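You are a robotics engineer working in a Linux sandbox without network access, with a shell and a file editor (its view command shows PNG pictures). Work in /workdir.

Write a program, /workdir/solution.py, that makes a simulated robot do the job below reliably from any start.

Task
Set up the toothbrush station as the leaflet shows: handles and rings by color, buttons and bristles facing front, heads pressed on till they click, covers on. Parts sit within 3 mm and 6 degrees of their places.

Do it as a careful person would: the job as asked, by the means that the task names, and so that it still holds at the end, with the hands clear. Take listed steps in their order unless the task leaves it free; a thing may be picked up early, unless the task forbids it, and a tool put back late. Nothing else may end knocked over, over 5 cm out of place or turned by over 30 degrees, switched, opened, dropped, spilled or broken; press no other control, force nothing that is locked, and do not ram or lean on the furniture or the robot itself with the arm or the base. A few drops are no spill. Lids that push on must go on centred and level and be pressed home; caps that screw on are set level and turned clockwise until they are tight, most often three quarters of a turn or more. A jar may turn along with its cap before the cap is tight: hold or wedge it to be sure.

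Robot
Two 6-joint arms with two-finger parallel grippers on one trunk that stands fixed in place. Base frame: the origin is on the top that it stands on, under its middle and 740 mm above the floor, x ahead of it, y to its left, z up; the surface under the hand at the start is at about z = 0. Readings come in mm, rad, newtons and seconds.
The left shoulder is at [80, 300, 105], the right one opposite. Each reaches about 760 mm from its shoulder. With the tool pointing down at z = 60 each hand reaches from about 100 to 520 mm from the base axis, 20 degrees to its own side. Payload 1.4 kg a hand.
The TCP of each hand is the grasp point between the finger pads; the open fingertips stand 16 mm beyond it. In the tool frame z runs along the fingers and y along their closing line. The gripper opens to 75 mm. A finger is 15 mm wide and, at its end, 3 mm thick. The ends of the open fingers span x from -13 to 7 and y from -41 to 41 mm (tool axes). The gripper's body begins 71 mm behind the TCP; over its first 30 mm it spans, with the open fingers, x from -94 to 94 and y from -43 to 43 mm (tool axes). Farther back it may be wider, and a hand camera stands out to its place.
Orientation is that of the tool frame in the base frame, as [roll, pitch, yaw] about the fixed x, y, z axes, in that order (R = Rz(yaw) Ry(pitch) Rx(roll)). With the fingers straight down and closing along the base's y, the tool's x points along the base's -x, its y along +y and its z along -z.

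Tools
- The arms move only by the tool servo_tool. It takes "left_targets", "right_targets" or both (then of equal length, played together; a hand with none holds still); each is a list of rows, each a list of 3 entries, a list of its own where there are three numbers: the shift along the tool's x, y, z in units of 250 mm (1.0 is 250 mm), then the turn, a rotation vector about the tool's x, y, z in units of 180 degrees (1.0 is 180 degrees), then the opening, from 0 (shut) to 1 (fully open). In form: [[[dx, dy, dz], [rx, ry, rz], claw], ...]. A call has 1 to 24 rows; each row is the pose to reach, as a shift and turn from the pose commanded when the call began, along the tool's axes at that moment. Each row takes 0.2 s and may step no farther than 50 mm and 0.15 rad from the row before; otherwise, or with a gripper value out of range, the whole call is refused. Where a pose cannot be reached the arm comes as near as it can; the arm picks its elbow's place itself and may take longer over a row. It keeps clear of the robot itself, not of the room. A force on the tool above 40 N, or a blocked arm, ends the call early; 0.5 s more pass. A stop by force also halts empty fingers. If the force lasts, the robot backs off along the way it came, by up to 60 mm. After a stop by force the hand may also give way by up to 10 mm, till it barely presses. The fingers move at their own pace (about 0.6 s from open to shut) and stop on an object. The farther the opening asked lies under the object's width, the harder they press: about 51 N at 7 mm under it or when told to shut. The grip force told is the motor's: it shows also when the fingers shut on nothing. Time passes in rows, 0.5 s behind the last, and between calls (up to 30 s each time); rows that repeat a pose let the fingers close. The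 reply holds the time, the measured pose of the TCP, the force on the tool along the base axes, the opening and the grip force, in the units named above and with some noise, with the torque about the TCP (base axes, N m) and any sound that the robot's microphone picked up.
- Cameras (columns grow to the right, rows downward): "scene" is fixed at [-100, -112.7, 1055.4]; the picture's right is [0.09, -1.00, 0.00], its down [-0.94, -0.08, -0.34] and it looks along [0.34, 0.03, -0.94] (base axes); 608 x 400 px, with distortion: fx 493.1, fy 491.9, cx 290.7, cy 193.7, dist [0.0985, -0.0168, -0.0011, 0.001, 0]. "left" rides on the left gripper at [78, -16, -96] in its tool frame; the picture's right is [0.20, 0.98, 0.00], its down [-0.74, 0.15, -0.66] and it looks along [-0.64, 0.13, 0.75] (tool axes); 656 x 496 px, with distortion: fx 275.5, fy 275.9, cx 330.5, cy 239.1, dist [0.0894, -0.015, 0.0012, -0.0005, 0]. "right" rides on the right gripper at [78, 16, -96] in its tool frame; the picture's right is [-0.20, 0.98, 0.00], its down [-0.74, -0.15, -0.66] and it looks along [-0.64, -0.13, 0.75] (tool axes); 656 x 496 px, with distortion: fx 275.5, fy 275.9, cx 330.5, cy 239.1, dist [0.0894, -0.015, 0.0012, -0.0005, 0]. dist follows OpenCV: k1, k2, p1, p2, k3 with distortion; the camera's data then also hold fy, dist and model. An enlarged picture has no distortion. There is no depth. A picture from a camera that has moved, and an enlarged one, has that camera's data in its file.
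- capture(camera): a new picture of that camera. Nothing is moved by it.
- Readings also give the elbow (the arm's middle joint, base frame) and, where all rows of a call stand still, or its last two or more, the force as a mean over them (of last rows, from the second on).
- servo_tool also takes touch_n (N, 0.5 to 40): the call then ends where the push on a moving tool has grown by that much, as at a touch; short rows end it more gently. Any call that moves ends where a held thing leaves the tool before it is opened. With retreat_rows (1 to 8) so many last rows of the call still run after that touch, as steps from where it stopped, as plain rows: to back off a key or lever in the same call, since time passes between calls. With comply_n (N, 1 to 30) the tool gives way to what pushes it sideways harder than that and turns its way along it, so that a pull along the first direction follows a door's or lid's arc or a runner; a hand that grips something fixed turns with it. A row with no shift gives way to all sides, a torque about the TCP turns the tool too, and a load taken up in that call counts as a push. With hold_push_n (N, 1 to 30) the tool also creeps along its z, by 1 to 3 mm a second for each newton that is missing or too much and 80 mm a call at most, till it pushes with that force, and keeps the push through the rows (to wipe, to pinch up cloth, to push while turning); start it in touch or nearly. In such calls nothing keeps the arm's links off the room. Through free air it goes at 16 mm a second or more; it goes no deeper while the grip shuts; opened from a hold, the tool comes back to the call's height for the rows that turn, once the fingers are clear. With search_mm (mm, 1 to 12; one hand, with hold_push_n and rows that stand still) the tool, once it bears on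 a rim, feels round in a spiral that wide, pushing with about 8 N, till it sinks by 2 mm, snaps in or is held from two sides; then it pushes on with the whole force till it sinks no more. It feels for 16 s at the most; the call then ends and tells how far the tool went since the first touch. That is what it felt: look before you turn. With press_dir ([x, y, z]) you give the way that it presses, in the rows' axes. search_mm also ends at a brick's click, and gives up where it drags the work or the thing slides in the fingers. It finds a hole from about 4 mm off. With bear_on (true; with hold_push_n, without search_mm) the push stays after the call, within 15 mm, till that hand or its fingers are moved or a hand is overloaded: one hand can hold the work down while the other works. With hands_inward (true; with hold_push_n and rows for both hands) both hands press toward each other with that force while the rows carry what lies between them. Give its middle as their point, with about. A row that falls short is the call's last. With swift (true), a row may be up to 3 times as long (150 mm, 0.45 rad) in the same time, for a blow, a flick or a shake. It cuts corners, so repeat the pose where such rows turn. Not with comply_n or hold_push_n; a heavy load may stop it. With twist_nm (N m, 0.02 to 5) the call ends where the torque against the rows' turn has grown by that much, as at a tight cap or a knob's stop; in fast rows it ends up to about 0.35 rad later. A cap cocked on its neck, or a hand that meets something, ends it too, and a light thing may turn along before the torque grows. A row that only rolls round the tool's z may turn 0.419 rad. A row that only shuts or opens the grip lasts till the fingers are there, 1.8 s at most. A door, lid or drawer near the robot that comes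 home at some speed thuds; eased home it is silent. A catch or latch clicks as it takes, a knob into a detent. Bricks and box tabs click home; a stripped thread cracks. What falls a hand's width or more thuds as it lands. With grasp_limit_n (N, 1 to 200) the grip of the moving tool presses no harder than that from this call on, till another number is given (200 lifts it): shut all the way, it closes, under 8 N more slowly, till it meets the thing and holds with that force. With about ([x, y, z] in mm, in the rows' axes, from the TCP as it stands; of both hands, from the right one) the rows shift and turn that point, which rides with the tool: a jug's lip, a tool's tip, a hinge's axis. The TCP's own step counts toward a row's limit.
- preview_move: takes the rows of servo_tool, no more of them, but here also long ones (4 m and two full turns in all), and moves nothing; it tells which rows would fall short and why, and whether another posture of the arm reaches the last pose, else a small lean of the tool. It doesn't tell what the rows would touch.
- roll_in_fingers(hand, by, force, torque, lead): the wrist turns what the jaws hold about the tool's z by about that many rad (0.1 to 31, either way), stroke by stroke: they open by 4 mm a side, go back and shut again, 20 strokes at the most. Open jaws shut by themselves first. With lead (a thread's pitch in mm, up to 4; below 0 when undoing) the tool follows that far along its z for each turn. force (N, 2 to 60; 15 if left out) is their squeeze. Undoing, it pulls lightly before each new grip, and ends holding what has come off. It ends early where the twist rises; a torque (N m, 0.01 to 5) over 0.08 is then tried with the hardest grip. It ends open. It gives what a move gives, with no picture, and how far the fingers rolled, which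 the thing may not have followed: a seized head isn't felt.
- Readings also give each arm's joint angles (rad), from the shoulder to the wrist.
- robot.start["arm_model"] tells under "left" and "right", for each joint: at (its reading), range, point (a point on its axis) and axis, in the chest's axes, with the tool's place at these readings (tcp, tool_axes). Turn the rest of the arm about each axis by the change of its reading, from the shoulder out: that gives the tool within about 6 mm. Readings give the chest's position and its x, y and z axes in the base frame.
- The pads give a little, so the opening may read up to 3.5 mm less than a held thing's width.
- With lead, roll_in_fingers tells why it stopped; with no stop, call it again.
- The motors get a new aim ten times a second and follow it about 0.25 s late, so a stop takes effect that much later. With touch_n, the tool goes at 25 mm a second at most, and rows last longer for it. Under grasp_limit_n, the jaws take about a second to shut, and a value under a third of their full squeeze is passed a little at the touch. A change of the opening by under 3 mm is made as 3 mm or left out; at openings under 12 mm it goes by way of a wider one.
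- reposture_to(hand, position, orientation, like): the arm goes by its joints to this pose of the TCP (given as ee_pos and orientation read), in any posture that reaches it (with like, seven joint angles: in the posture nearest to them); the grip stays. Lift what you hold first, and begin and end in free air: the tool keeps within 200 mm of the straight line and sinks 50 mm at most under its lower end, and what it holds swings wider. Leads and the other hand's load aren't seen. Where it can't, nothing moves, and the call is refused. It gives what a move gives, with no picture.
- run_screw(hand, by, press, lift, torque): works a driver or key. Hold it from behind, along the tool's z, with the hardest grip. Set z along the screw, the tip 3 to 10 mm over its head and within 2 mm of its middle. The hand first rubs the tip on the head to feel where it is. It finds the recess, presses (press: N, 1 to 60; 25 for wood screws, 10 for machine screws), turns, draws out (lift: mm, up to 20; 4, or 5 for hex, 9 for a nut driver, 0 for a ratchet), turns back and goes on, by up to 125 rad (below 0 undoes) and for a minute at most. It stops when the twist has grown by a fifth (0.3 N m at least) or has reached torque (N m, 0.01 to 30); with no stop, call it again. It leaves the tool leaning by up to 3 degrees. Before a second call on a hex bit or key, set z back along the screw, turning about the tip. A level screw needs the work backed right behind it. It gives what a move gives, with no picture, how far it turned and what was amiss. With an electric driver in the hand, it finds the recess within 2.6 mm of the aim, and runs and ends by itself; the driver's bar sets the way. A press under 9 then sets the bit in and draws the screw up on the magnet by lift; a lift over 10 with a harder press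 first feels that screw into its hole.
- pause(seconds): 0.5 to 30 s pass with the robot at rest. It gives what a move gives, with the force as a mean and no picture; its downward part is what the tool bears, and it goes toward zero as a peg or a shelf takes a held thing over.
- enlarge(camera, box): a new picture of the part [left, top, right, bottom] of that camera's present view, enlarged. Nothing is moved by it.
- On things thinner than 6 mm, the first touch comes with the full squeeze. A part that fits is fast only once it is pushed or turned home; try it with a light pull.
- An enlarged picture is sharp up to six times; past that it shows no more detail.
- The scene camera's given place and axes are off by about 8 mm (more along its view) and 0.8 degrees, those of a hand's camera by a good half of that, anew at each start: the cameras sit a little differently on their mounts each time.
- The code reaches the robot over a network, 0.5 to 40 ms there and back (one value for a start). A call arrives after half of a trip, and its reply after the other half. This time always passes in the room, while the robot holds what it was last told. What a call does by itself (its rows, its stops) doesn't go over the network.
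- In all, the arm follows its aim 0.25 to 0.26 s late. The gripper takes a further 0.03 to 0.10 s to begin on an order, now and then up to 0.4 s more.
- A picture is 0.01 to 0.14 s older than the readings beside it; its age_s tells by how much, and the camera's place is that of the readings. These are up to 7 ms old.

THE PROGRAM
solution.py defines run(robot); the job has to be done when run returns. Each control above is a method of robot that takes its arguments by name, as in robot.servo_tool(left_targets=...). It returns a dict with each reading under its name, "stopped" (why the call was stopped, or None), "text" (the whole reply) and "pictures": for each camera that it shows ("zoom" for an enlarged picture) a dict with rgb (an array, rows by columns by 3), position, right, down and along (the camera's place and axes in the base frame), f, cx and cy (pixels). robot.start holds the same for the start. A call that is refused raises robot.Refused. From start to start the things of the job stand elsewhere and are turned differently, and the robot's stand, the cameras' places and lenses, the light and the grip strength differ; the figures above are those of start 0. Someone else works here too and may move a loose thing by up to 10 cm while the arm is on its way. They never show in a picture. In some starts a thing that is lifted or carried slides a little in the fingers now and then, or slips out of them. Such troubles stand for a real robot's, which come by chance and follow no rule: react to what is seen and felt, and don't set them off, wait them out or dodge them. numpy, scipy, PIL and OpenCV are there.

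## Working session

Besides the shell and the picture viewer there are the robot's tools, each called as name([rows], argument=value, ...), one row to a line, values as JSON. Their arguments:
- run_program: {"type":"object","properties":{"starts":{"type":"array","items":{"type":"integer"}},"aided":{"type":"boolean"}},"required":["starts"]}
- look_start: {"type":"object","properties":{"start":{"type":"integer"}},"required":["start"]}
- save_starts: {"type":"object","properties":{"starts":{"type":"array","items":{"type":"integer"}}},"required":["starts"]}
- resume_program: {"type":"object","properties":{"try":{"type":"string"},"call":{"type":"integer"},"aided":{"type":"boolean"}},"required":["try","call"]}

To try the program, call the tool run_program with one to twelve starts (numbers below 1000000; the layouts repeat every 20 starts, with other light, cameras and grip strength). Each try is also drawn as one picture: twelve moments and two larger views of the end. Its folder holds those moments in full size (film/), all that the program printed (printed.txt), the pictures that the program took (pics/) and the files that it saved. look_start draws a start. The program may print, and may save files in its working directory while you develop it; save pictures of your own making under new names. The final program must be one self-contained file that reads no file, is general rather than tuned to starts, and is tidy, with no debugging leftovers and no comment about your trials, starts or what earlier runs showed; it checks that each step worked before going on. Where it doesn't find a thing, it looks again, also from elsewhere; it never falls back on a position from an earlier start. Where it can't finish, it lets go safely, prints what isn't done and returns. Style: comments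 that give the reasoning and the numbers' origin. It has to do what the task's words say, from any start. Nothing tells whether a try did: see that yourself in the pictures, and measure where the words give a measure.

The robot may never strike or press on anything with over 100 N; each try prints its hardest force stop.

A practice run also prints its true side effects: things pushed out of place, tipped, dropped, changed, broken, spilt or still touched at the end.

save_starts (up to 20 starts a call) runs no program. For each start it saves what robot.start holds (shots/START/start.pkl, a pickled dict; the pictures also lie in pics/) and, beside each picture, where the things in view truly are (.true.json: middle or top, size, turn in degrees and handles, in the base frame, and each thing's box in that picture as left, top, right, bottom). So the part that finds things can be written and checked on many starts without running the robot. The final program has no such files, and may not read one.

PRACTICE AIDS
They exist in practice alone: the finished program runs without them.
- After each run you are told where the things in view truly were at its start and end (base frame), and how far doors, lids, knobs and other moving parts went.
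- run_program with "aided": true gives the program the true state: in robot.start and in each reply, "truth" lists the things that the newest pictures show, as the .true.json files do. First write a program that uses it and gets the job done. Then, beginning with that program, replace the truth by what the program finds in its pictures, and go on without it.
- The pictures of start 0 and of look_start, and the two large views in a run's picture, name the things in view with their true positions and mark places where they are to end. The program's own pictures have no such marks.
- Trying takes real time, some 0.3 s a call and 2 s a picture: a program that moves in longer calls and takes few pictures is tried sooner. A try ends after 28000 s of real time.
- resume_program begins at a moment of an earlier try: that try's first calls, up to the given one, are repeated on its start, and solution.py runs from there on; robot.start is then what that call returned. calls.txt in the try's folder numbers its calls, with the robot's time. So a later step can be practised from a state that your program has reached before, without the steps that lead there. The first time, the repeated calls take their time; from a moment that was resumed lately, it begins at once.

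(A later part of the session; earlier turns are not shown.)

```bash
cd /workdir; cat src/g_find.py src/h_station.py
```

```text
# ----------------------------------------------------------------------------------------------
# Finding parts
# ----------------------------------------------------------------------------------------------
def extent(pieces, where, margin=0.0):
    corners = np.vstack([piece.corners for piece in pieces])
    low, high = corners.min(0) - margin, corners.max(0) + margin
    return carry(where, cube((low + high) / 2, (high - low) / 2))


def narrowing(doubt):
    """The reaches of a fit's rounds for a thing that may be doubt mm off."""
    return [reach for reach in (12, 9, 6, 4) if reach <= 1.3 * doubt] + [2.5, 1.5, 0.8, 0.6]


def blob_middle(part, where):
    return carry(where, np.mean(part.blob.heights) * UP + part.blob.ahead * FRONT)


def identify(picture, part, poses, known):
    """Fits a part from each of the poses in turn. Returns the best support and pose."""
    best = 0.0, None
    for i, where in enumerate(poses):
        seen = Thing(part.pieces, where)
        freedom = Freedom(seen, (8, 8, 3), (1.5, 1.5, 15), blob_middle(part, where))
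        fit([(picture, seen)], [freedom], narrowing(part.blob.diameter / 2.6), known)
        share, count = picture.support(seen, known, sheen=False)
        if share > best[0] and count > 35 and lean_of(seen.pose) < 8:
            best = share, upright(seen.pose[:3, 3], yaw_of(seen.pose))
        if best[0] > 0.9 or (i > 1 and best[0] < 0.25):
            break
    return best


def apart(a, b):
    """The level distance between two points."""
    return np.linalg.norm((a - b)[:2])


def look_round(bench, arm, middle, but=()):
    """Takes a wide picture and lays it on the known things round a point.

    That corrects the arm in this posture, and brings the tray and the loose parts in view up to date."""
    picture, known = arm.look(), [thing for thing in bench.things if thing not in but]
    near = [thing for thing in known if thing is not arm.load and apart(thing.pose[:3, 3], middle) < 220
            and picture.support(thing, known)[1] > 25]
    loose = [part for part in bench.parts if part in known and not part.seated and part is not arm.load]
    own = {part: Freedom(part, (2, 2, 1), (0.5, 0.5, 2)) for part in loose if part in near}
    shared = [Freedom([picture] + picture.hand + [arm.load] * (arm.load is not None), 7, 0.7, middle)]
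    if bench.tray.pose is not None:
        on_tray = [part for part in loose if bench.on_tray(part.pose[:3, 3]) and part.pose[2, 3] < 10]
        shared.append(Freedom([bench.tray] + on_tray, (3, 3, 0.5), (0.01, 0.01, 0.7), middle))
    fit([(picture, thing) for thing in near], shared + list(own.values()), (11, 8, 5, 3, 2, 1), known)
    sure = [thing for thing in near if picture.support(thing, known)[0] > 0.6]
    log('  round',len(sure),'of',len(near),shared[0].moved[:3],np.degrees(shared[0].moved[3:]),shared[-1].moved[:3],round(max([np.linalg.norm(f.moved[:3]) for p,f in own.items() if p in sure],default=0),1),picture.n)
    for freedom in [own[part] for part in own if part not in sure] + ([] if sure else shared):
        freedom.move(-freedom.moved)
    arm.correct(picture)
    return picture


def scan(bench, arm, wanted, around, reach, standard=0.62, picture=None):
    """Looks for parts from where the arm stands: patches of their paint in a wide picture, each then
    checked in an enlarged one. Returns the parts that weren't found."""
    picture, missing, tried = picture or look_round(bench, arm, around, wanted), list(wanted), set()
    for part in wanted:
        known = [thing for thing in bench.things if thing not in missing]
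        others = [thing for thing in known if isinstance(thing, Part)]

        def vacant(point):
            return all(apart(other.pose[:3, 3], point) > 15 for other in others)

        def unexplained(poses):
            middle = blob_middle(part, poses[0])
            return ((type(part), part.paint, *middle) not in tried and vacant(middle)
                    and not picture.hidden(middle[None], others)[0])

        for poses in itertools.islice(filter(unexplained, part.guesses(picture, around, reach)), 4):
            tried.add((type(part), part.paint, *blob_middle(part, poses[0])))
            close = arm.look(extent(part.pieces, poses[0], 14))
            share, where = identify(close, part, poses, known)
            log('  scan',part.name,poses[0][:2,3],round(share,2),where is not None and (where[:3,3],round(yaw_of(where))),close.n)
            if share > standard and vacant(where[:3, 3]):
                part.pose, part.lost = where, False
                missing.remove(part)
                break
    return missing


def search(bench, part, standard):
    """Finds a part anew: from over the place where it was last seen, then from round about."""
    last = part.pose[:3, 3] * [1, 1, 0] if part.pose is not None else bench.home_of(part)
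    arm = bench.nearer(last)
    bench.make_way(arm)
    ahead = unit(last - arm.chain.base)
    for forth, aside, turn in ((25, 0, 0), (25, -70, -25), (25, 70, 25), (110, 0, 0), (-60, 0, 35), (25, 0, -60),
                               (25, 0, 60)):
        point = last + forth * ahead + aside * np.cross(UP, ahead) + 20 * UP
        if bench.view(arm, point, 110 + part.height / 2, bench.radial(arm, point) + turn, 18):
            if not scan(bench, arm, [part], last, 170, standard):
                return
    raise Lost("the %s can't be found" % part.name)


def examine(bench, arm, part, doubt):
    """Refines the pose of a part that is within doubt mm of where it is thought to be. Returns its support."""
    picture = arm.look(extent(part.pieces, part.pose, doubt + 2))
    others, share, where = [thing for thing in bench.things if thing is not part], 0.0, part.pose
    # A fit can settle on the wrong edges, so a poor one is begun again from the sides.
    for shift in [0 * UP] + [0.8 * doubt * heading(azimuth) for azimuth in range(0, 360, 60)]:
        seen = Thing(part.pieces, shifted(part.pose, shift))
        if arm.load is part:
            freedom = in_fingers(arm, seen, doubt)
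        else:
            freedom = Freedom(seen, (doubt, doubt, 2), (0.8, 0.8, 1.5 * doubt))
        fit([(picture, seen)], [freedom], narrowing(doubt), others)
        share, where = max((share, where), (picture.support(seen, others)[0], seen.pose), key=lambda each: each[0])
        if share > 0.8:
            break
    log('  examine',part.name,where[:3,3],round(yaw_of(where),1),round(lean_of(where),1),'moved',where[:3,3]-part.pose[:3,3],np.degrees(rotvec(where[:3,:3]@part.pose[:3,:3].T)),round(share,2),shift.any(),picture.n)
    if share > 0.45:
        part.pose = where
        if arm.load is part:
            arm.hold = inverse(arm.tool) @ part.pose
    return share


def in_fingers(arm, thing, doubt):
    """How a held thing can move: hardly along the closing line, and it turns most easily round that."""
    return Freedom(thing, (doubt, 0.3 + doubt / 5, doubt), (doubt / 2, doubt, doubt / 2),
                   arm.tool[:3, 3], arm.tool[:3, :3])


def check_neighbours(bench, arm, part):
    """Finds again the loose parts near a part that are no longer where they were."""
    picture, gone = look_round(bench, arm, part.pose[:3, 3]), []
    for other in bench.parts:
        if other is part or other.seated or other.pose is None or gap(other.pose, part.pose)[0] > 200:
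            continue
        middle, half = blob_middle(other, other.pose), other.blob.diameter / 2
        points = np.vstack([cube(middle, half + 3), middle])
        rest = [thing for thing in bench.parts if thing is not other and thing.pose is not None]
        if picture.shows(picture.project(points), 10).all() and not picture.hidden(points, rest).any():
            # Allowing for the arm's errors, some of its paint has to show within 10 mm.
            probes = middle + np.array(list(itertools.product((-10, -5, 0, 5, 10), repeat=3)))
            if np.nanmean(picture.painted(picture.project(probes), other.paint)) < 0.03:
                gone.append(other)
    if gone:
        log('  gone',[other.name for other in gone],picture.n)
        for other in scan(bench, arm, gone, part.pose[:3, 3], 200, picture=picture):
            other.lost = True


# ----------------------------------------------------------------------------------------------
# Step 1: the station
# ----------------------------------------------------------------------------------------------
def survey_handles(bench):
    """Finds the handles, and from their row the tray."""
    arm = bench.left
    for handle in bench.handles:
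        handle.pose, handle.lost = None, True
    for point, azimuth in (((370, 190), -10), ((370, 110), -20), ((360, 280), 0), ((370, 190), -45), ((370, 190), 25)):
        missing = [handle for handle in bench.handles if handle.pose is None]
        if missing and bench.view(arm, np.array([*point, 50.0]), 190, azimuth, 28):
            scan(bench, arm, missing, np.array([380.0, 190, 0]), 220)
    feet = [handle.pose[:3, 3] for handle in bench.handles if handle.pose is not None]
    if len(feet) < 4:
        raise Trouble("the handles can't be found")
    feet = np.array(sorted(feet, key=lambda foot: -foot[1]))
    row = feet[3] - feet[0]
    tray = bench.tray.pose = upright(feet.mean(0) * [1, 1, 0], np.degrees(np.arctan2(row[1], row[0])))
    # Bins and cloths stand some way past the tray's left rim.
    bench.zones["bins"] = Thing([Piece(slab((300, 400), (0, 150), at=(-335, -60)))], tray)
    bench.zones["brushes"] = Thing([Piece(slab((220, 28), (0, 146))), Piece(slab((200, 16), (0, 71), at=(0, -64))),
                                    Piece(slab((250, 130), (0, 35), at=(0, -150)))], tray)


def survey(bench, arm, parts, zone_name, views):
    """Finds parts, so that the hands can keep clear of them, and drops the zone that stood in for them.

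    Each view is a point, the hand's distance from it, and its turn from the shoulder's azimuth."""
    for point, distance, turn in views:
        missing = [part for part in parts if part.pose is None]
        if missing and bench.view(arm, point, distance, bench.radial(arm, point) + turn, 15):
            scan(bench, arm, missing, bench.home_of(missing[0]), 210)
    for part in parts:
        if part.pose is None:
            with contextlib.suppress(Lost):  # it may show once others are out of the way
                search(bench, part, 0.55)
    del bench.zones[zone_name]


def station_goal(bench):
    """Where the station is best worked on: its front along the tray's right rim."""
    rim = carry(bench.tray.pose, [[125, 37, 0], [125, -213, 0]])[:, 1].min()
    # 15 mm from the rim; its near end 30 mm from the trunk's foot.
    return upright([215.0, rim - 85.0, 0], 180)


def pull_along(arm, path):
    """Takes the hand through a level path against the friction of what it drags."""
    lag, twist = np.zeros(3), 0.0
    # The soft wrist trails by up to 15 mm and 8 degrees: each stretch makes up for the last one's lag.
    for goals in [path[i:i + 4] for i in range(1, len(path), 4)] + [path[-1:]] * 3:
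        pull = 3 * unit((goals[-1][:3, 3] - arm.tool[:3, 3]) * [1, 1, 0])
        if arm.move(*[pose(T[:3, 3] + lag, rot(twist * UP) @ T[:3, :3]) for T in goals], step=20, force=pull):
            return
        log('  drag',goals[-1][:3,3]-arm.tool[:3,3],np.degrees(rotvec(goals[-1][:3,:3]@arm.tool[:3,:3].T)),arm.force,round(arm.opening,1))
        lag = np.clip(lag + 0.7 * (goals[-1][:3, 3] - arm.tool[:3, 3]) * [1, 1, 0], -20, 20)
        twist = np.clip(twist + 0.7 * rotvec(goals[-1][:3, :3] @ arm.tool[:3, :3].T)[2], -0.2, 0.2)


def drag_station(bench, waypoints):
    """Grips the station's bar with the right hand and slides it toward the last waypoint, as far as
    the wrist can roll."""
    arm, station = bench.right, bench.station
    path = [station.pose]
    for waypoint in waypoints:
        distance, angle = gap(path[-1], waypoint)
        path += [blend(path[-1], waypoint, share)
                 for share in np.linspace(0, 1, int(max(distance / 12, angle / 0.09)) + 2)[1:]]
    # The tips go 18 mm down the bar's sides, which keeps them over the fence.
    grips = [hand_pose(ROW_MIDDLE - 2 * UP, azimuth, 0) for azimuth in (0, 180)]
    space = bench.space(arm, [station, bench.zones.get("station")])

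    def steps(grip):
        for i, where in enumerate(path):
            q, mark = space.comfortable(where @ grip)
            if mark < 0.3 or space.clearance(q, 60 if i else 75) < 5:
                return i
        return len(path)

    grip = max(grips, key=steps)
    path = path[:steps(grip)]
    if len(path) < 2:
        raise Trouble("the station's bar can't be gripped")
    bench.travel(arm, shifted(station.pose @ grip, 55 * UP), 75)
    seen = Thing(STATION, station.pose)
    picture = arm.look()
    fit([(picture, seen)], [Freedom(seen, (5, 5, 3), (1, 1, 2), carry(seen.pose, ROW_MIDDLE))], (6, 4, 2, 1))
    if picture.support(seen)[0] < 0.6:
        return
    goal = upright(seen.pose[:3, 3], yaw_of(seen.pose)) @ grip
    arm.settle(shifted(goal, 25 * UP), within=2)
    arm.move(goal, step=8)
    arm.grip(0)
    log('gripped',arm.opening, seen.pose[:3,3],station.pose[:3,3],len(path))
    bench.station_moves += 1
    try:
        if abs(arm.opening - 56) < 5:
            pull_along(arm, [shifted(where @ grip, (arm.tool[2, 3] - (path[0] @ grip)[2, 3]) * UP) for where in path])
            station.pose = upright((arm.tool @ inverse(grip))[:3, 3] * [1, 1, 0], yaw_of(arm.tool @ inverse(grip)))
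    finally:
        arm.relax()
        arm.grip(75)
        arm.move(shifted(arm.tool, 55 * UP), step=15)


def place_station(bench):
    """Slides the station on the table until it faces the brush tray."""
    goal = station_goal(bench)
    # Turning, it sweeps a circle of 152 mm: that fits between the trays, the trunk and the leaflet.
    hub = np.array([240.0, goal[1, 3] - 77.0, 0])
    for _ in range(7):
        now = bench.station.pose
        distance, angle = gap(now, goal)
        log('station',now[:3,3],yaw_of(now),'goal',goal[:3,3])
        if distance < 12 and angle < np.radians(4):
            return
        turning = [upright(hub, yaw_of(now)), upright(hub, 180)] if angle > np.radians(12) else []
        drag_station(bench, turning + [goal])
        bench.locate_station(bench.right)
    raise Trouble("the station can't be turned toward the tray")


def set_up(bench):
    left, right = bench.arms
    if not bench.wake(right, [(260, -110), (260, -40), (260, -200), (200, -110), (320, -110)]):
        raise Trouble("the station can't be found")
    bench.calibrate(right, [(130, -45, 20), (130, 45, 20), (150, 0, 42), (90, 0, 8)])
    bench.park(right)
    bench.wake(left, [carry(bench.station.pose, ROW_MIDDLE)[:2] + [0, shift] for shift in (0, 60, 120)])
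    bench.calibrate(left, [(170, -30, 35), (150, 25, 30)])
    survey_handles(bench)
    bench.park(left)
    place_station(bench)
    survey(bench, right, bench.sundries, "sundries",
           [(SUNDRIES_GROUND + [*shift, 30], 165, turn) for shift, turn in
            (((15, 20), 0), ((15, -80), 0), ((-60, 70), -35), ((40, -20), 35), ((-50, -90), 25), ((0, 110), -35))])
    del bench.zones["station"]
    bench.calibrate(left, [(130, -20, 20), (140, -45, 38), (120, 25, 25), (70, -10, 30)])
    survey_handles(bench)  # again, now that the arm is known better
    survey(bench, left, bench.rings + bench.covers + bench.heads, "brushes",
           [(carry(bench.tray.pose, [*place, 20]), 140, turn) for place, turn in
            (((0, -115), 15), ((0, -30), 15), ((-50, -170), -30), ((50, -170), 40), ((-70, -90), 20), ((70, -90), 0))])
```

```bash
cd /workdir; cat src/i_moves.py
```

```text
# ----------------------------------------------------------------------------------------------
# Taking a part
# ----------------------------------------------------------------------------------------------
SPARE = 10.0  # mm by which the fingers open wider than the part, at the least


def best_turn(space, part, where, grip, rise, facing, spare=SPARE):
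    """The best way to have a grip on a part at a pose, or at one that looks the same, and rise mm over it."""
    options = []
    for alike in part.alike(where):
        T = alike @ grip.pose
        azimuth = attitude_of(T)[0]
        off = abs(wrap(azimuth - facing))
        if off < 125:
            failures = sum(gap(T, failed)[0] < 25 and abs(wrap(azimuth - attitude_of(failed)[0])) < 25
                           for failed in space.arm.shunned)
            cost = off / 120 + failures + space.blindness(shifted(T, 14 * UP), carry(T, FINGERTIP))
            options.append((cost, [T, shifted(T, rise * UP)], alike))
    return space.best(options, grip.width + spare)


def fitting_grips(bench, part):
    """The grips with which the left hand can seat a part, each with its best choice of the seat's turn."""
    space, facing = bench.space(bench.left, bench.touching(part), alone=True), yaw_of(bench.station.pose) + 90
    choices = [(grip, best_turn(space, part, part.place, grip, part.entries[0] + 20, facing, part.spare))
               for grip in part.grips() if grip.cost < 1.2]
    return [(grip, choice) for grip, choice in choices if choice]


def plan(bench, part, where, grips):
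    """The best of the fitting grips for a part that stands at a pose: (mark, grip, pose, place), or None."""
    space, facing = bench.space(bench.left, [part], alone=True), bench.radial(bench.left, where[:3, 3])
    best = None
    for grip, there in sorted(grips, key=lambda entry: entry[0].cost - entry[1].mark):
        if best is None or 2 + there.mark - grip.cost > best[0]:
            here = best_turn(space, part, where, grip, part.lift(grip), facing)
            if here and (best is None or here.mark + there.mark - grip.cost > best[0]):
                best = here.mark + there.mark - grip.cost, grip, here.note, there.note
    return best


def grasp(bench, arm, part, grip, standard):
    """Comes down on a part, looking twice on the way in case it has been moved, and shuts the fingers."""
    def over(height):
        return shifted(upright(part.pose[:3, 3], yaw_of(part.pose)) @ grip.pose, height * UP)

    arm.shunned.append(over(0))
    bench.travel(arm, over(part.lift(grip)), grip.width + SPARE)
    check_neighbours(bench, arm, part)
    if examine(bench, arm, part, 7) < standard:
        raise Lost("the %s isn't where it was" % part.name)
    # The fingers open as wide as the neighbours let them.
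    space, top = bench.space(arm, bench.touching(part) if engaged(part) else [part]), arm.tool
    opening = next((grip.width + spare for spare, least in ((18, 6), (14, 4), (SPARE, 1))
                    if space.best([(0, [over(0), over(20)])], grip.width + spare, least)), None)
    if opening is None:
        raise Trouble("the %s can't be reached from this side" % part.name)
    arm.move(over(part.lift(grip) - 10), over(14), step=12, opening=opening)
    if examine(bench, arm, part, 3) < standard:
        arm.move(top, step=18)
        raise Lost("the %s isn't where it was" % part.name)
    arm.move(over(0), step=7)
    arm.settle(over(0), within=0.9, tries=2)
    arm.grip(0, grasp_limit_n=part.squeeze)
    log('  gripped',round(arm.opening,1),over(0)[:3,3]-arm.tool[:3,3],attitude_of(arm.tool),opening)
    # The pads give by up to 3.5 mm.
    if not -4 < arm.opening - grip.width < 2:
        arm.grip(opening)
        arm.move(top, step=18)
        raise Lost("the fingers missed the %s" % part.name)
    arm.shunned.pop()
    # The fingers centre it between them.
    arm.load, arm.hold = part, inverse(arm.tool) @ part.pose
    arm.hold[1, 3] = inverse(grip.pose)[1, 3]


def take(bench, arm, part, grip, standard):
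    grasp(bench, arm, part, grip, standard)
    arm.move(shifted(arm.tool, 26 * UP), shifted(arm.tool, 42 * UP), step=9)
    examine(bench, arm, part, 3)


def let_go(arm, spare):
    """Opens the fingers by so many mm and draws them away."""
    arm.relax()
    arm.grip(arm.opening + 1 + spare)
    # Out of the insert's pockets the way is straight up.
    first, back = shifted(arm.tool, 12 * UP), unit(UP - arm.tool[:3, 2])
    arm.move(first, shifted(first, 45 * back), step=12)


def set_down(bench, arm, where):
    """Stands the held part at a pose."""
    part = arm.load
    bench.travel(arm, shifted(where @ inverse(arm.hold), 45 * UP))
    look_round(bench, arm, where[:3, 3])
    examine(bench, arm, part, 3)
    goal = where @ inverse(arm.hold)
    arm.move(shifted(goal, 5 * UP), step=12)
    arm.settle(shifted(goal, 4 * UP), arm.hold[:3, 3], 1.5, 1)
    # The arm's heights are 2 mm uncertain; that much too deep presses with 1 N.
    arm.nudge(shifted(goal, -2.5 * UP), arm.hold[:3, 3], learn=False)
    let_go(arm, 14)
    part.pose = upright([*part.pose[:2, 3], where[2, 3]], yaw_of(part.pose))


def free_places(bench, arm, part):
    """Poses at which a part could stand for a while, the handiest for this arm and the left one first."""
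    others = bench.space(bench.left, [part], alone=True)
    points = skin(part.pieces, 9)
    row = carry(bench.station.pose, ROW_MIDDLE)[1]
    spots = [np.array([x, y, 0.0]) for x in range(215, 520, 22) for y in np.arange(row - 133, row + 400, 22)]
    # 280 mm from its shoulder an arm has the most ways to grip.
    spots.sort(key=lambda spot: sum((np.linalg.norm(spot - each.chain.base) - 280) ** 2 for each in (arm, bench.left))
               + (spot[0] - 320) ** 2)
    for spot in spots:
        if max(np.linalg.norm(spot - each.chain.base) for each in (arm, bench.left)) > 560:
            continue
        for yaw in range(0, part.period, 30):
            where = upright(spot + bench.on_tray(spot) * TRAY_FLOOR * UP, yaw)
            # The sundries' tray begins some 260 mm behind the row of brushes.
            if carry(where, points)[:, 1].min() > row - 200 and others.gap_to(carry(where, points)) > 12:
                yield where


def pickings(bench, arm, part, where):
    """The ways in which an arm can take a part that stands at a pose, the best first: (mark, grip, pose)."""
    space, facing = bench.space(arm, [part], alone=True), bench.radial(arm, where[:3, 3])
    picks = [(grip, best_turn(space, part, where, grip, part.lift(grip), facing)) for grip in part.grips()]
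    return sorted(((here.mark - grip.cost, grip, here.note) for grip, here in picks if here), key=lambda way: -way[0])


def restage(bench, arm, part, onward, standard):
    """Has an arm stand a part on a free place from which there is a way onward. False if it can't.

    onward gives for a pose a tuple that begins with a mark, or nothing."""
    space, picks, ways = bench.space(arm, [part], alone=True), pickings(bench, arm, part, part.pose), []
    for where in free_places(bench, arm, part) if picks else ():
        facing = bench.radial(arm, where[:3, 3])
        puts = ((pick, best_turn(space, part, where, pick[1], 45, facing)) for pick in picks)
        pick, there = next((put for put in puts if put[1]), (None, None))
        further = there and onward(where)
        if further:
            ways.append((pick[0] + there.mark + further[0], *pick[1:], there.note))
            if len(ways) == 12:
                break
    if ways:
        _, grip, part.pose, where = max(ways, key=lambda way: way[0])
        log('  restage',arm.side,part.name,round(_,1),attitude_of(grip.pose),where[:3,3],yaw_of(where))
        if arm is bench.right:
            bench.park(bench.left)
        bench.make_way(arm)
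        take(bench, arm, part, grip, standard)
        set_down(bench, arm, where)
    return bool(ways)


def fetch(bench, part, standard):
    """Gets a part into the left hand, with a grip that can seat it."""
    grips = fitting_grips(bench, part)
    if not grips:
        raise Trouble("the place of the %s is out of reach" % part.name)

    def to_seat(where):
        return plan(bench, part, where, grips)

    def to_left(where):
        return next(iter(pickings(bench, bench.left, part, where)), None)

    def to_right(where):
        return next(iter(pickings(bench, bench.right, part, where)), None)

    # Heads are all alike, and so are covers: the one that is easiest to take will do.
    twins = [other for other in bench.parts if type(other) is type(part) and other.paint == part.paint
             and not other.seated and not other.lost]
    twin = max(twins, key=lambda other: (plan(bench, other, other.pose, grips) or [-9 - (other is not part)])[0])
    part.pose, twin.pose = twin.pose, part.pose
    hops = (bench.left, to_seat), (bench.right, to_seat), (bench.right, to_left), (bench.right, to_right)
    for hop in range(4):
        chosen = to_seat(part.pose)
        if chosen:
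            break
        if hop == 3 or not any(restage(bench, arm, part, onward, standard) for arm, onward in hops):
            raise Lost("the %s can't be gripped where it stands" % part.name)
    _, grip, part.pose, place = chosen
    log('  plan',round(chosen[0],2),attitude_of(grip.pose),attitude_of(place@grip.pose))
    part.seat = inverse(part.carrier.pose) @ place
    bench.make_way(bench.left)
    take(bench, bench.left, part, grip, standard)


# ----------------------------------------------------------------------------------------------
# Seating a part. The left hand holds it, and the right one lends its camera.
# ----------------------------------------------------------------------------------------------
def underlay(bench, part):
    """What shows where a part's place is."""
    return bench.stack(part) or [bench.station]


def watch(bench, part, working):
    """Posts the right camera where it sees a part's way onto its place aslant to the left hand's
    pose working. Returns False if the place isn't where it was."""
    arm = bench.right
    points = carry(part.place, np.outer([part.entries[-1] - 12, part.entries[0] + 15], UP))
    middle = points.mean(0)
    way = np.vstack([cube(point, np.array([16, 16, 8])) for point in np.linspace(*points, 4)])
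    hand = fingers_at(working, 45) + [Thing(PALM + [CAMERAS["left"]], working)]
    blockers = [other for other in bench.parts if other.seated and other not in bench.stack(part)]
    facing = attitude_of(working)[0]

    def serves(T):
        lens = copy.copy(arm.lens)
        lens.pose, lens.hand = T @ arm.mount, fingers_at(T, 75) + [Thing(PALM, T)]
        sight = middle - lens.eye
        aslant = abs(wrap(np.degrees(np.arctan2(sight[1], sight[0])) - facing, 180))
        return (aslant > 28 and np.linalg.norm(sight) < 360 and lens.shows(lens.project(points), 40).all()
                and not lens.hidden(way, []).any() and not lens.hidden(cube(middle, np.array([6, 6, 12])), blockers).any())

    space = bench.space(arm, extra=hand + [Thing(PALM, shifted(working, 45 * UP))])
    if not (serves(arm.tool) and space.clearance(arm.q, 75) > 15):
        options = []
        for aslant, rise, distance, tilt, turn in itertools.product(
                (45, -45, 35, -35, 55, -55), (4, 13, 22, 32), (220, 260, 300, 340), (20, 32, 44, 56), (0, -25, 25)):
            azimuth = facing + 180 + aslant
            eye = middle + distance * (np.sin(np.radians(rise)) * UP - np.cos(np.radians(rise)) * heading(azimuth))
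            T = hand_pose(eye, azimuth + turn, tilt) @ pose(-arm.mount[:3, 3])
            if abs(wrap(azimuth + turn - bench.radial(arm, T[:3, 3]))) < 100 and serves(T):
                cost = abs(abs(aslant) - 45) / 40 + abs(distance - 260) / 200 + abs(rise - 22) / 50 + abs(turn) / 250
                options.append((cost, [T]))
        choice = space.best(options, 75, least=15)
        log('  post',len(options),choice and (round(choice.mark,2),choice.poses[0][:3,3],attitude_of(choice.poses[0])))
        bench.travel(arm, choice.poses[0] if choice else PARKS["right"], 75)
        if choice is None:
            return True
    # The two arms disagree by some millimetres: what the left one knows of the place settles that.
    under = underlay(bench, part)
    picture = arm.look(np.vstack([cube(middle - 20 * UP, 45), carry(part.place, part.view(0))]))
    fit([(picture, thing) for thing in under], [Freedom([picture] + picture.hand, 6, 0.5, middle)], narrowing(9),
        bench.things)
    arm.posted = max(picture.support(thing, bench.things)[0] for thing in under) > 0.45
    log('  watch',picture.eye-(arm.tool@arm.mount)[:3,3],round(max(picture.support(thing, bench.things)[0] for thing in under),2),picture.n)
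    if arm.posted:
        arm.correct(picture)
    return arm.posted


def measure(bench, part, points, doubt, loose):
    """Finds a part and what lies under it in enlarged pictures of the points.

    The station with all on it may be doubt mm off, and the part loose mm. Returns their supports."""
    arm, right = bench.arms
    pictures = [arm.look(points)]
    stack, under, middle = bench.stack(part), underlay(bench, part), points.mean(0)
    fixed = [bench.station] + [other for other in bench.parts if other.seated and other is not part]
    freedoms = [in_fingers(arm, part, loose) if arm.load is part else Freedom(part, loose, loose),
                Freedom(fixed, doubt, 0.4, middle)]
    if stack:
        # A handle has 2 degrees of play in its socket.
        freedoms.append(Freedom(stack, 0.3, (1, 1, 2), stack[0].pose[:3, 3]))
    if right.posted:
        pictures.append(right.look(points))
        freedoms.append(Freedom([pictures[1]] + pictures[1].hand, doubt, 0.3, middle))
        pictures[1].hand += pictures[0].hand
    fit([(picture, thing) for picture in pictures for thing in [part] + under], freedoms,
        narrowing(max(doubt, loose)), bench.things)
    if right.posted:
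        right.correct(pictures[1])
    if arm.load is part:
        arm.hold = inverse(arm.tool) @ part.pose
    shares = [[picture.support(thing, bench.things)[0] for picture in pictures] for thing in [part] + under]
    off = inverse(part.place) @ part.pose
    log('  measure',off[:3,3],np.degrees(rotvec(off[:3,:3])),'moved',*[f.moved[:3].round(1) for f in freedoms],np.round(shares,2).tolist(),pictures[0].n)
    return max(shares[0]), np.max(shares[1:])


def offset(part):
    """How far a part's foot is beside its place and over it."""
    foot = carry(inverse(part.place), part.pose[:3, 3])
    return np.linalg.norm(foot[:2]), foot[2]


def astray(part):
    """The farthest that a corner of a part's foot is beside its place."""
    foot = part.pieces[0].corners[part.pieces[0].corners[:, 2] == 0]
    if part.round:
        return offset(part)[0]
    return np.linalg.norm((carry(inverse(part.place) @ part.pose, foot) - foot)[:, :2], axis=1).max()


def engaged(part):
    """Whether a part is on or in its place, if not yet home."""
    beside, over = offset(part)
    return beside < 8 and -8 < over < part.entries[0] + 1.5


def hand_for(arm, height):
    """The hand's pose that has its part so high over its place."""
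    return arm.load.place @ pose(height * UP) @ inverse(arm.hold)


def bring(bench, part):
    """Carries the held part over its place."""
    arm = bench.left
    for _ in range(3):
        if watch(bench, part, hand_for(arm, 0)):
            bench.travel(arm, hand_for(arm, part.entries[0] + 18))
            place = carry(part.place, part.view(part.entries[0] - 10))
            if measure(bench, part, np.vstack([place, extent(part.pieces, part.pose, 4)]), 4, 3)[1] > 0.45:
                return
            arm.move(shifted(arm.tool, 25 * UP))
        bench.locate_station(bench.right)
    raise Trouble("the place of the %s can't be made out" % part.name)


def thread(bench, part, entry):
    """Centres the held part 3 mm over an entry and lowers it past that. False if it keeps catching."""
    arm = bench.left
    for _ in range(3):
        for _ in range(3):
            arm.settle(hand_for(arm, entry + 3), arm.hold[:3, 3])
            measure(bench, part, carry(part.place, part.view(entry)), 1.5, 0.7)
            if astray(part) < (part.slack if entry == part.entries[-1] else 1.8) and offset(part)[1] < entry + 6:
                break
        # Caught on a rim, it is slid on to the middle and drops in as it passes. 6 mm of lead press with 3 N.
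        for _ in range(3):
            arm.nudge(hand_for(arm, entry - 6), arm.hold[:3, 3], learn=False)
            log('  thread',entry,np.round(offset(part),1),arm.force)
            if offset(part)[1] < entry - 3:
                return True
            measure(bench, part, carry(part.place, part.view(entry)), 1.5, 1)
            if astray(part) > 3.5:
                break
    return False


def push_home(bench, part):
    """Lowers the threaded part and presses it, harder each time that it stops short of a snap."""
    arm, forces = bench.left, list(part.pushes)
    arm.snapped = False
    if not part.snaps:
        arm.move(hand_for(arm, 1), step=5, force=np.zeros(3))
    while forces and not arm.snapped:
        height = offset(part)[1]
        arm.press(hand_for(arm, max(height - 3, -1)), forces[0], arm.hold[:3, 3])
        log('  press',forces[0],carry(inverse(part.place),part.pose[:3,3]),arm.force,round(arm.opening,1),arm.snapped)
        if not 2 < offset(part)[1] < height - 2:
            forces.pop(0)
    arm.relax()


def askew(bench, part):
    return 0.0 if part.round else wrap(yaw_of(part.pose) - yaw_of(bench.station.pose), part.period)


def is_home(part):
    """The task's 3 mm, less what the measurement may be off."""
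    beside, over = offset(part)
    return beside < 2.3 and over < 1.8 and lean_of(inverse(part.place) @ part.pose) < part.level


def square_up(bench, part):
    """Turns the seated part, still held, till it faces the way the station does."""
    arm = bench.left
    for _ in range(3):
        log('  askew',round(askew(bench, part),1))
        if abs(askew(bench, part)) < 1.5:
            return
        turn = pose(part.pose[:3, 3]) @ upright((0, 0, 0), -askew(bench, part)) @ pose(-part.pose[:3, 3])
        arm.move(turn @ arm.tool, step=4, force=-2 * UP, point=arm.hold[:3, 3])
        measure(bench, part, whole(part), 1.5, 1)


def whole(part):
    return np.vstack([extent(part.pieces, part.pose, 8), carry(part.place, part.view(0))])


def seat(bench, part):
    """Fits the held part on its place and lets it go."""
    arm = bench.left
    if not engaged(part):
        bring(bench, part)
    for attempt in range(3):
        if all(thread(bench, part, entry) for entry in part.entries
               if offset(part)[1] > entry - 3 or (attempt and entry == part.entries[-1] and not part.snaps)):
            push_home(bench, part)
            measure(bench, part, whole(part), 1.5, 2)
            if arm.snapped or is_home(part):
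                square_up(bench, part)
                let_go(arm, part.spare)
                return
    arm.move(hand_for(arm, part.entries[0] + 18), step=8)
    raise Trouble("the %s doesn't go onto its place" % part.name)


def regrip(bench, part, standard):
    """Takes hold again of a part that is on its place but not right."""
    grips = fitting_grips(bench, part)
    if not grips:
        raise Trouble("the place of the %s is out of reach" % part.name)
    grip, there = max(grips, key=lambda entry: entry[1].mark - entry[0].cost)
    part.seat = inverse(part.carrier.pose) @ there.note
    part.pose = min(part.alike(part.pose), key=lambda where: gap(where, part.place)[1])
    watch(bench, part, part.pose @ grip.pose)
    grasp(bench, bench.left, part, grip, standard)


def shows_on_place(bench, part):
    """Measures a part that has been let go on its place: from where the left hand is, and if need be
    from the sides. False if it isn't there."""
    if measure(bench, part, whole(part), 2, 2)[0] > 0.5:
        return True
    arm, middle = bench.left, carry(part.place, part.height / 2 * UP)
    for turn in (0, -30, 30):
        part.pose = part.place
        if turn and bench.view(arm, middle, 60, yaw_of(bench.station.pose) + 90 + turn, 40):
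            look_round(bench, arm, middle)
        if measure(bench, part, whole(part), 4, 4)[0] > 0.5:
            return True
    return False


def check(bench, part):
    """Looks whether a part that has been let go sits right."""
    if not shows_on_place(bench, part):
        raise Lost("the %s has left its place" % part.name)
    if not is_home(part) or abs(askew(bench, part)) > 4:
        raise Trouble("the %s doesn't sit right" % part.name)
    part.seated = True
```

```bash
cd /workdir; cat src/j_job.py; cat dev/env.py dev/harness.py dev/job.py; cat solution.py
```

```text
# ----------------------------------------------------------------------------------------------
# The job
# ----------------------------------------------------------------------------------------------
def put_aside(bench, arm):
    """Leaves whatever an arm holds on its place if it is that far, else on a free one."""
    part = arm.load
    if part is None:
        return
    if engaged(part):
        return let_go(arm, part.spare)
    grip, space = Grip(0, inverse(arm.hold), arm.opening), bench.space(arm, [part])
    for where in free_places(bench, arm, part):
        there = best_turn(space, part, where, grip, 45, bench.radial(arm, where[:3, 3]))
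        if there:
            return set_down(bench, arm, there.note)
    raise Trouble("there is no free place for the %s" % part.name)


def fit_part(bench, part):
    """Gets a part onto its place, whatever has to be done over again. Returns why it failed, or None."""
    why = None
    for attempt in range(4):
        # A part that is hard to make out in this light gets by with less support the next time.
        standard = 0.62 if attempt < 2 else 0.52
        try:
            for arm in bench.arms:
                put_aside(bench, arm)
            if part.lost:
                search(bench, part, standard)
            (regrip if engaged(part) else fetch)(bench, part, standard)
            seat(bench, part)
            check(bench, part)
            return None
        except Trouble as trouble:
            part.lost, why = part.lost or isinstance(trouble, Lost), str(trouble)
            log('  TROUBLE',why,getattr(bench.left.robot,'n',0))
    return why


def do_step(bench, parts):
    """Does one step of the leaflet. A part that fails gets another turn after the others, which may
    have been in its way."""
    for _ in range(3):
        reasons = [fit_part(bench, part) for part in parts if not part.seated]
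    if any(reasons):
        raise Trouble("; ".join(filter(None, reasons)))


def inspect(bench):
    """Looks over the finished station from its front, and marks what has since left its place."""
    arm, front = bench.left, yaw_of(bench.station.pose) + 90
    bench.park(bench.right)
    for parts, height in ((bench.covers, 170), (bench.sundries, 45)):
        middle = np.mean([part.place[:3, 3] for part in parts], axis=0) * [1, 1, 0] + height * UP
        if bench.view(arm, middle, 110, front, 40):
            look_round(bench, arm, middle)
            for part in parts:
                part.lost = not shows_on_place(bench, part)
                # From one side only, the measurement itself is up to 2 mm off.
                part.seated = not part.lost and max(offset(part)) < 4.5
                log('  inspect',part.name,np.round(offset(part),1),round(askew(bench,part),1),part.seated)


def clear_away(bench):
    """Leaves both hands empty and well away from the station."""
    for arm in bench.arms:
        try:
            put_aside(bench, arm)
            bench.park(arm)
        except (Trouble, arm.robot.Refused) as trouble:
            print("Couldn't clear the %s hand: %s." % (arm.side, trouble))


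def run(robot):
    bench = Bench(robot)
    try:
        set_up(bench)
        for _ in range(2):
            for parts in bench.steps:
                do_step(bench, parts)
            inspect(bench)
            if all(part.seated for part in bench.parts):
                break
    except (Trouble, robot.Refused) as trouble:
        print("Stopped: %s." % trouble)
    clear_away(bench)
    undone = [part.name for part in bench.parts if not part.seated]
    print("Not done: %s." % ", ".join(undone) if undone else "The station is set up.")
# loads the sources into the caller's globals:  exec(open('/workdir/dev/env.py').read())
import sys,time,pickle,glob,os
sys.path.insert(0,'/workdir/dev')
for _f in sorted(glob.glob('/workdir/src/*.py')): exec(compile(open(_f).read(),_f,'exec'))
np.set_printoptions(precision=2,suppress=True,linewidth=200)
def log(*a):
    with open('log.txt','a') as f: print(*a,file=f)
def truth(reply,name):
    return [t for t in reply['truth'] if name in t['name']]
def draw(pic,things,scale=1.0,color=(0,255,255),im=None):
    if im is None: im=(np.clip(pic.levels[0][...,::-1],0,1)*255).astype(np.uint8).copy()
    for t in things:
        for p in t.pieces:
            X,_=pic.outline(t,p,things)
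            if len(X):
                for u in pic.project(X): cv2.circle(im,(int(u[0]*8),int(u[1]*8)),8,color,-1,16,3)
    return im if scale==1 else cv2.resize(im,None,fx=scale,fy=scale,interpolation=cv2.INTER_AREA)
exec(open('/workdir/dev/harness.py').read())
def overlay(pic,things,others=(),reach=1.0):
    im=(np.clip(pic.levels[0][...,::-1],0,1)**0.7*255).astype(np.uint8).copy()
    for t in things:
        for p in t.pieces:
            if not p.paint: continue
            X,N=pic.outline(t,p,list(things)+list(others))
            if len(X):
                f,w=pic.edges(X,N,p.paint,reach,t.on_top(X))
                for u,v,k in zip(pic.project(X),f,w):
                    good=k>0.5 and np.linalg.norm(u-v)<1+0.3*pic.focal[0]/np.linalg.norm(X[0]-pic.eye)
                    cv2.circle(im,(int(u[0]*8),int(u[1]*8)),10,(0,255,0) if good else (0,255,255) if k>0.5 else (0,0,255),-1,16,3)
    return im
def profile(pic,T,hs,r0,span=4,px=12):
    """rectified picture of the plane through the axis facing the camera (x right, h up)"""
    away=unit((T[:3,3]-pic.eye)-T[:3,2]*((T[:3,3]-pic.eye)@T[:3,2])); side=np.cross(away,T[:3,2])
    xs=np.arange(-r0-span,r0+span,1/px); H=np.arange(hs[1],hs[0],-1/px)
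    P=T[:3,3]+xs[None,:,None]*side+H[:,None,None]*T[:3,2]
    im=(np.clip(pic.sample(pic.project(P))[...,::-1],0,1)**0.7*255).astype(np.uint8).copy()
    for h in range(int(np.ceil(hs[0])),int(hs[1])+1):
        y=int((hs[1]-h)*px); cv2.line(im,(0,y),(10 if h%5 else 22,y),(0,255,255),1)
        if h%5==0: cv2.putText(im,str(h),(24,y+4),0,.4,(0,255,255))
    for x in range(-int(r0+span),int(r0+span)+1):
        u=int((x+r0+span)*px); cv2.line(im,(u,0),(u,8 if x%5 else 18),(0,255,255),1)
    return im
exec(open('/workdir/dev/shape.py').read())
exec(open('/workdir/dev/job.py').read())
# dev wrapper: counts calls, logs, checkpoints
import traceback
class Spy:
    def __init__(s,robot,n=0): s._r=robot; s.n=n; s.start=robot.start; s.Refused=robot.Refused; s.truth={}; s.cost={}; s.last=robot.start; s.note(robot.start)
    def note(s,r):
        s.last=r
        if 'truth' in r: s.seen=r['truth']
    def __getattr__(s,k):
        if k.startswith('_'): raise AttributeError(k)
        f=getattr(s._r,k)
        def g(**a):
            s.n+=1; t=time.time(); r=f(**a); s.note(r); c=s.cost.setdefault(k,[0,0]); c[0]+=1; c[1]+=time.time()-t; return r
        return g
def checkpoint(bench,name):
    spy=bench.left.robot
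    for a in bench.arms: a.robot=None
    import pickle as P
    class Pk(P.Pickler):
        def persistent_id(s,o): return ('cls',o.__name__) if isinstance(o,type) and globals().get(o.__name__) is o else None
    with open(f'{name}.ckpt','wb') as f: Pk(f).dump((spy.n,bench))
    for a in bench.arms: a.robot=spy
    log('CHECKPOINT',name,'call',spy.n,'clock',spy.last.get('clock'),{k:(v[0],round(v[1])) for k,v in spy.cost.items()},'cpu',round(time.process_time()))
def restore(robot,path):
    import pickle as P
    class Up(P.Unpickler):
        def persistent_load(s,p): return globals()[p[1]]
    n,bench=Up(open(path,'rb')).load(); spy=Spy(robot,n)
    for a in bench.arms: a.robot=spy
    return bench
def guarded(f):
    def run(robot):
        try: f(robot)
        except Exception: log(traceback.format_exc()); print(traceback.format_exc()[-300:])
    return run
_look=Arm.look
def _saving_look(self,*a,**k):
    p=_look(self,*a,**k); spy=self.robot
    if isinstance(spy,Spy):
        os.makedirs('looks',exist_ok=True); shot=next(iter(spy.last['pictures'].values())); p.n=spy.n
        d={k:v for k,v in shot.items() if k!='rgb'}; d['png']=cv2.imencode('.png',np.asarray(shot['rgb']))[1]
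        pickle.dump((d,p.pose,self.tool,self.opening,self.white,self.side,spy.last.get('truth')),open(f'looks/{spy.n:04d}.pkl','wb'))
    return p
Arm.look=_saving_look
_send=Arm.send
def _logging_send(self,*a,**k):
    r=_send(self,*a,**k)
    if r and isinstance(self.robot,Spy): log('   STOP call',self.robot.n,self.side,r,self.tool[:3,3],self.force)
    return r
Arm.send=_logging_send
def rundir(run,start=''): return sorted(glob.glob(f'/workdir/runs/{int(run):03d}_start{start}' + ('*' if start=='' else '')))[-1]
def load(run,start,n):
    d,T,tool,opening,white,side,tr=pickle.load(open(f'{rundir(run,start)}/looks/{n:04d}.pkl','rb')); d['rgb']=cv2.imdecode(d['png'],1)
    p=Picture(d,T,fingers_at(tool,opening),white); p.tool=tool; p.white=white; p.side=side; p.truth=tr; p.n=n; return p
def looks(run,start): return [int(f[-8:-4]) for f in sorted(glob.glob(f'{rundir(run,start)}/looks/*.pkl'))]

def report(bench,part):
    """truth of a part against its carrier (aided runs)"""
    seen=getattr(bench.left.robot,'seen',None)
    if seen:
        near=[t for t in seen if np.linalg.norm(np.array(t['centre'][:2])-part.pose[:2,3])<30 or 'station' in t['name']]
        log('  TRUTH',[(t['name'].split()[-1],*[round(v) for v in t['centre']],round(t['yaw']),t['tilt']) for t in near])
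def report(bench,part):
    """truth of a part against its carrier (aided runs)"""
    seen=getattr(bench.left.robot,'seen',None)
    if seen:
        near=[t for t in seen if np.linalg.norm(np.array(t['centre'][:2])-part.pose[:2,3])<30 or 'station' in t['name']]
        log('  TRUTH',[(t['name'].split()[-1],*[round(v) for v in t['centre']],round(t['yaw']),t['tilt']) for t in near])
_fit_part,_set_up,_run,_inspect=fit_part,set_up,run,inspect
def fit_part(bench,part):
    log('PART',part.name); why=_fit_part(bench,part); log('DONE' if why is None else 'FAILED',part.name,why)
    if part.pose is not None: report(bench,part)
    checkpoint(bench,'p%d'%bench.parts.index(part)+('' if why is None else 'f'))
    return why
def set_up(bench):
    if bench.station.pose is None: _set_up(bench); checkpoint(bench,'setup')
def inspect(bench):
    log('PART inspect'); _inspect(bench); checkpoint(bench,'inspect')
def full(robot,path=None):
    """the real run(), from the start or from a checkpoint"""
    global Bench
    if path:
        bench=restore(robot,path); refresh(bench); spy=bench.left.robot; cls=Bench
        def again(robot):
            global Bench
            Bench=cls; return bench
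        Bench=again
    else: spy=Spy(robot)
    _run(spy); log('END',spy.n,spy.last.get('clock'))
def refresh(bench):
    """take over the present class constants and shapes"""
    fresh=[Handle(c,bench.station) for c in COLOURS]; ins=Insert(bench.station)
    fresh=fresh+[Ring(h) for h in fresh]+[Head(h) for h in fresh]+[Cover(Head(h)) for h in fresh]+[ins,Tumbler(ins),Paste(ins),Floss(ins)]
    for old,new in zip(bench.parts,fresh):
        if not hasattr(old,'lost'): old.lost=old.pose is None
        for k,v in vars(new).items():
            if k not in ('pose','carrier','seat','seated','lost'): setattr(old,k,v)
    bench.tray.pieces=TRAY; bench.station.pieces=STATION
    for t in (bench.tray,bench.station): t.height=36
    for a in bench.arms:
        if not hasattr(a,'shunned'): a.shunned=[]; a.correction=np.eye(4)
    bench.steps=[bench.handles,bench.rings,bench.heads,bench.covers]+[[p] for p in bench.sundries]
exec(open('/workdir/dev/env.py').read())
@guarded
def run(robot): full(robot)
```

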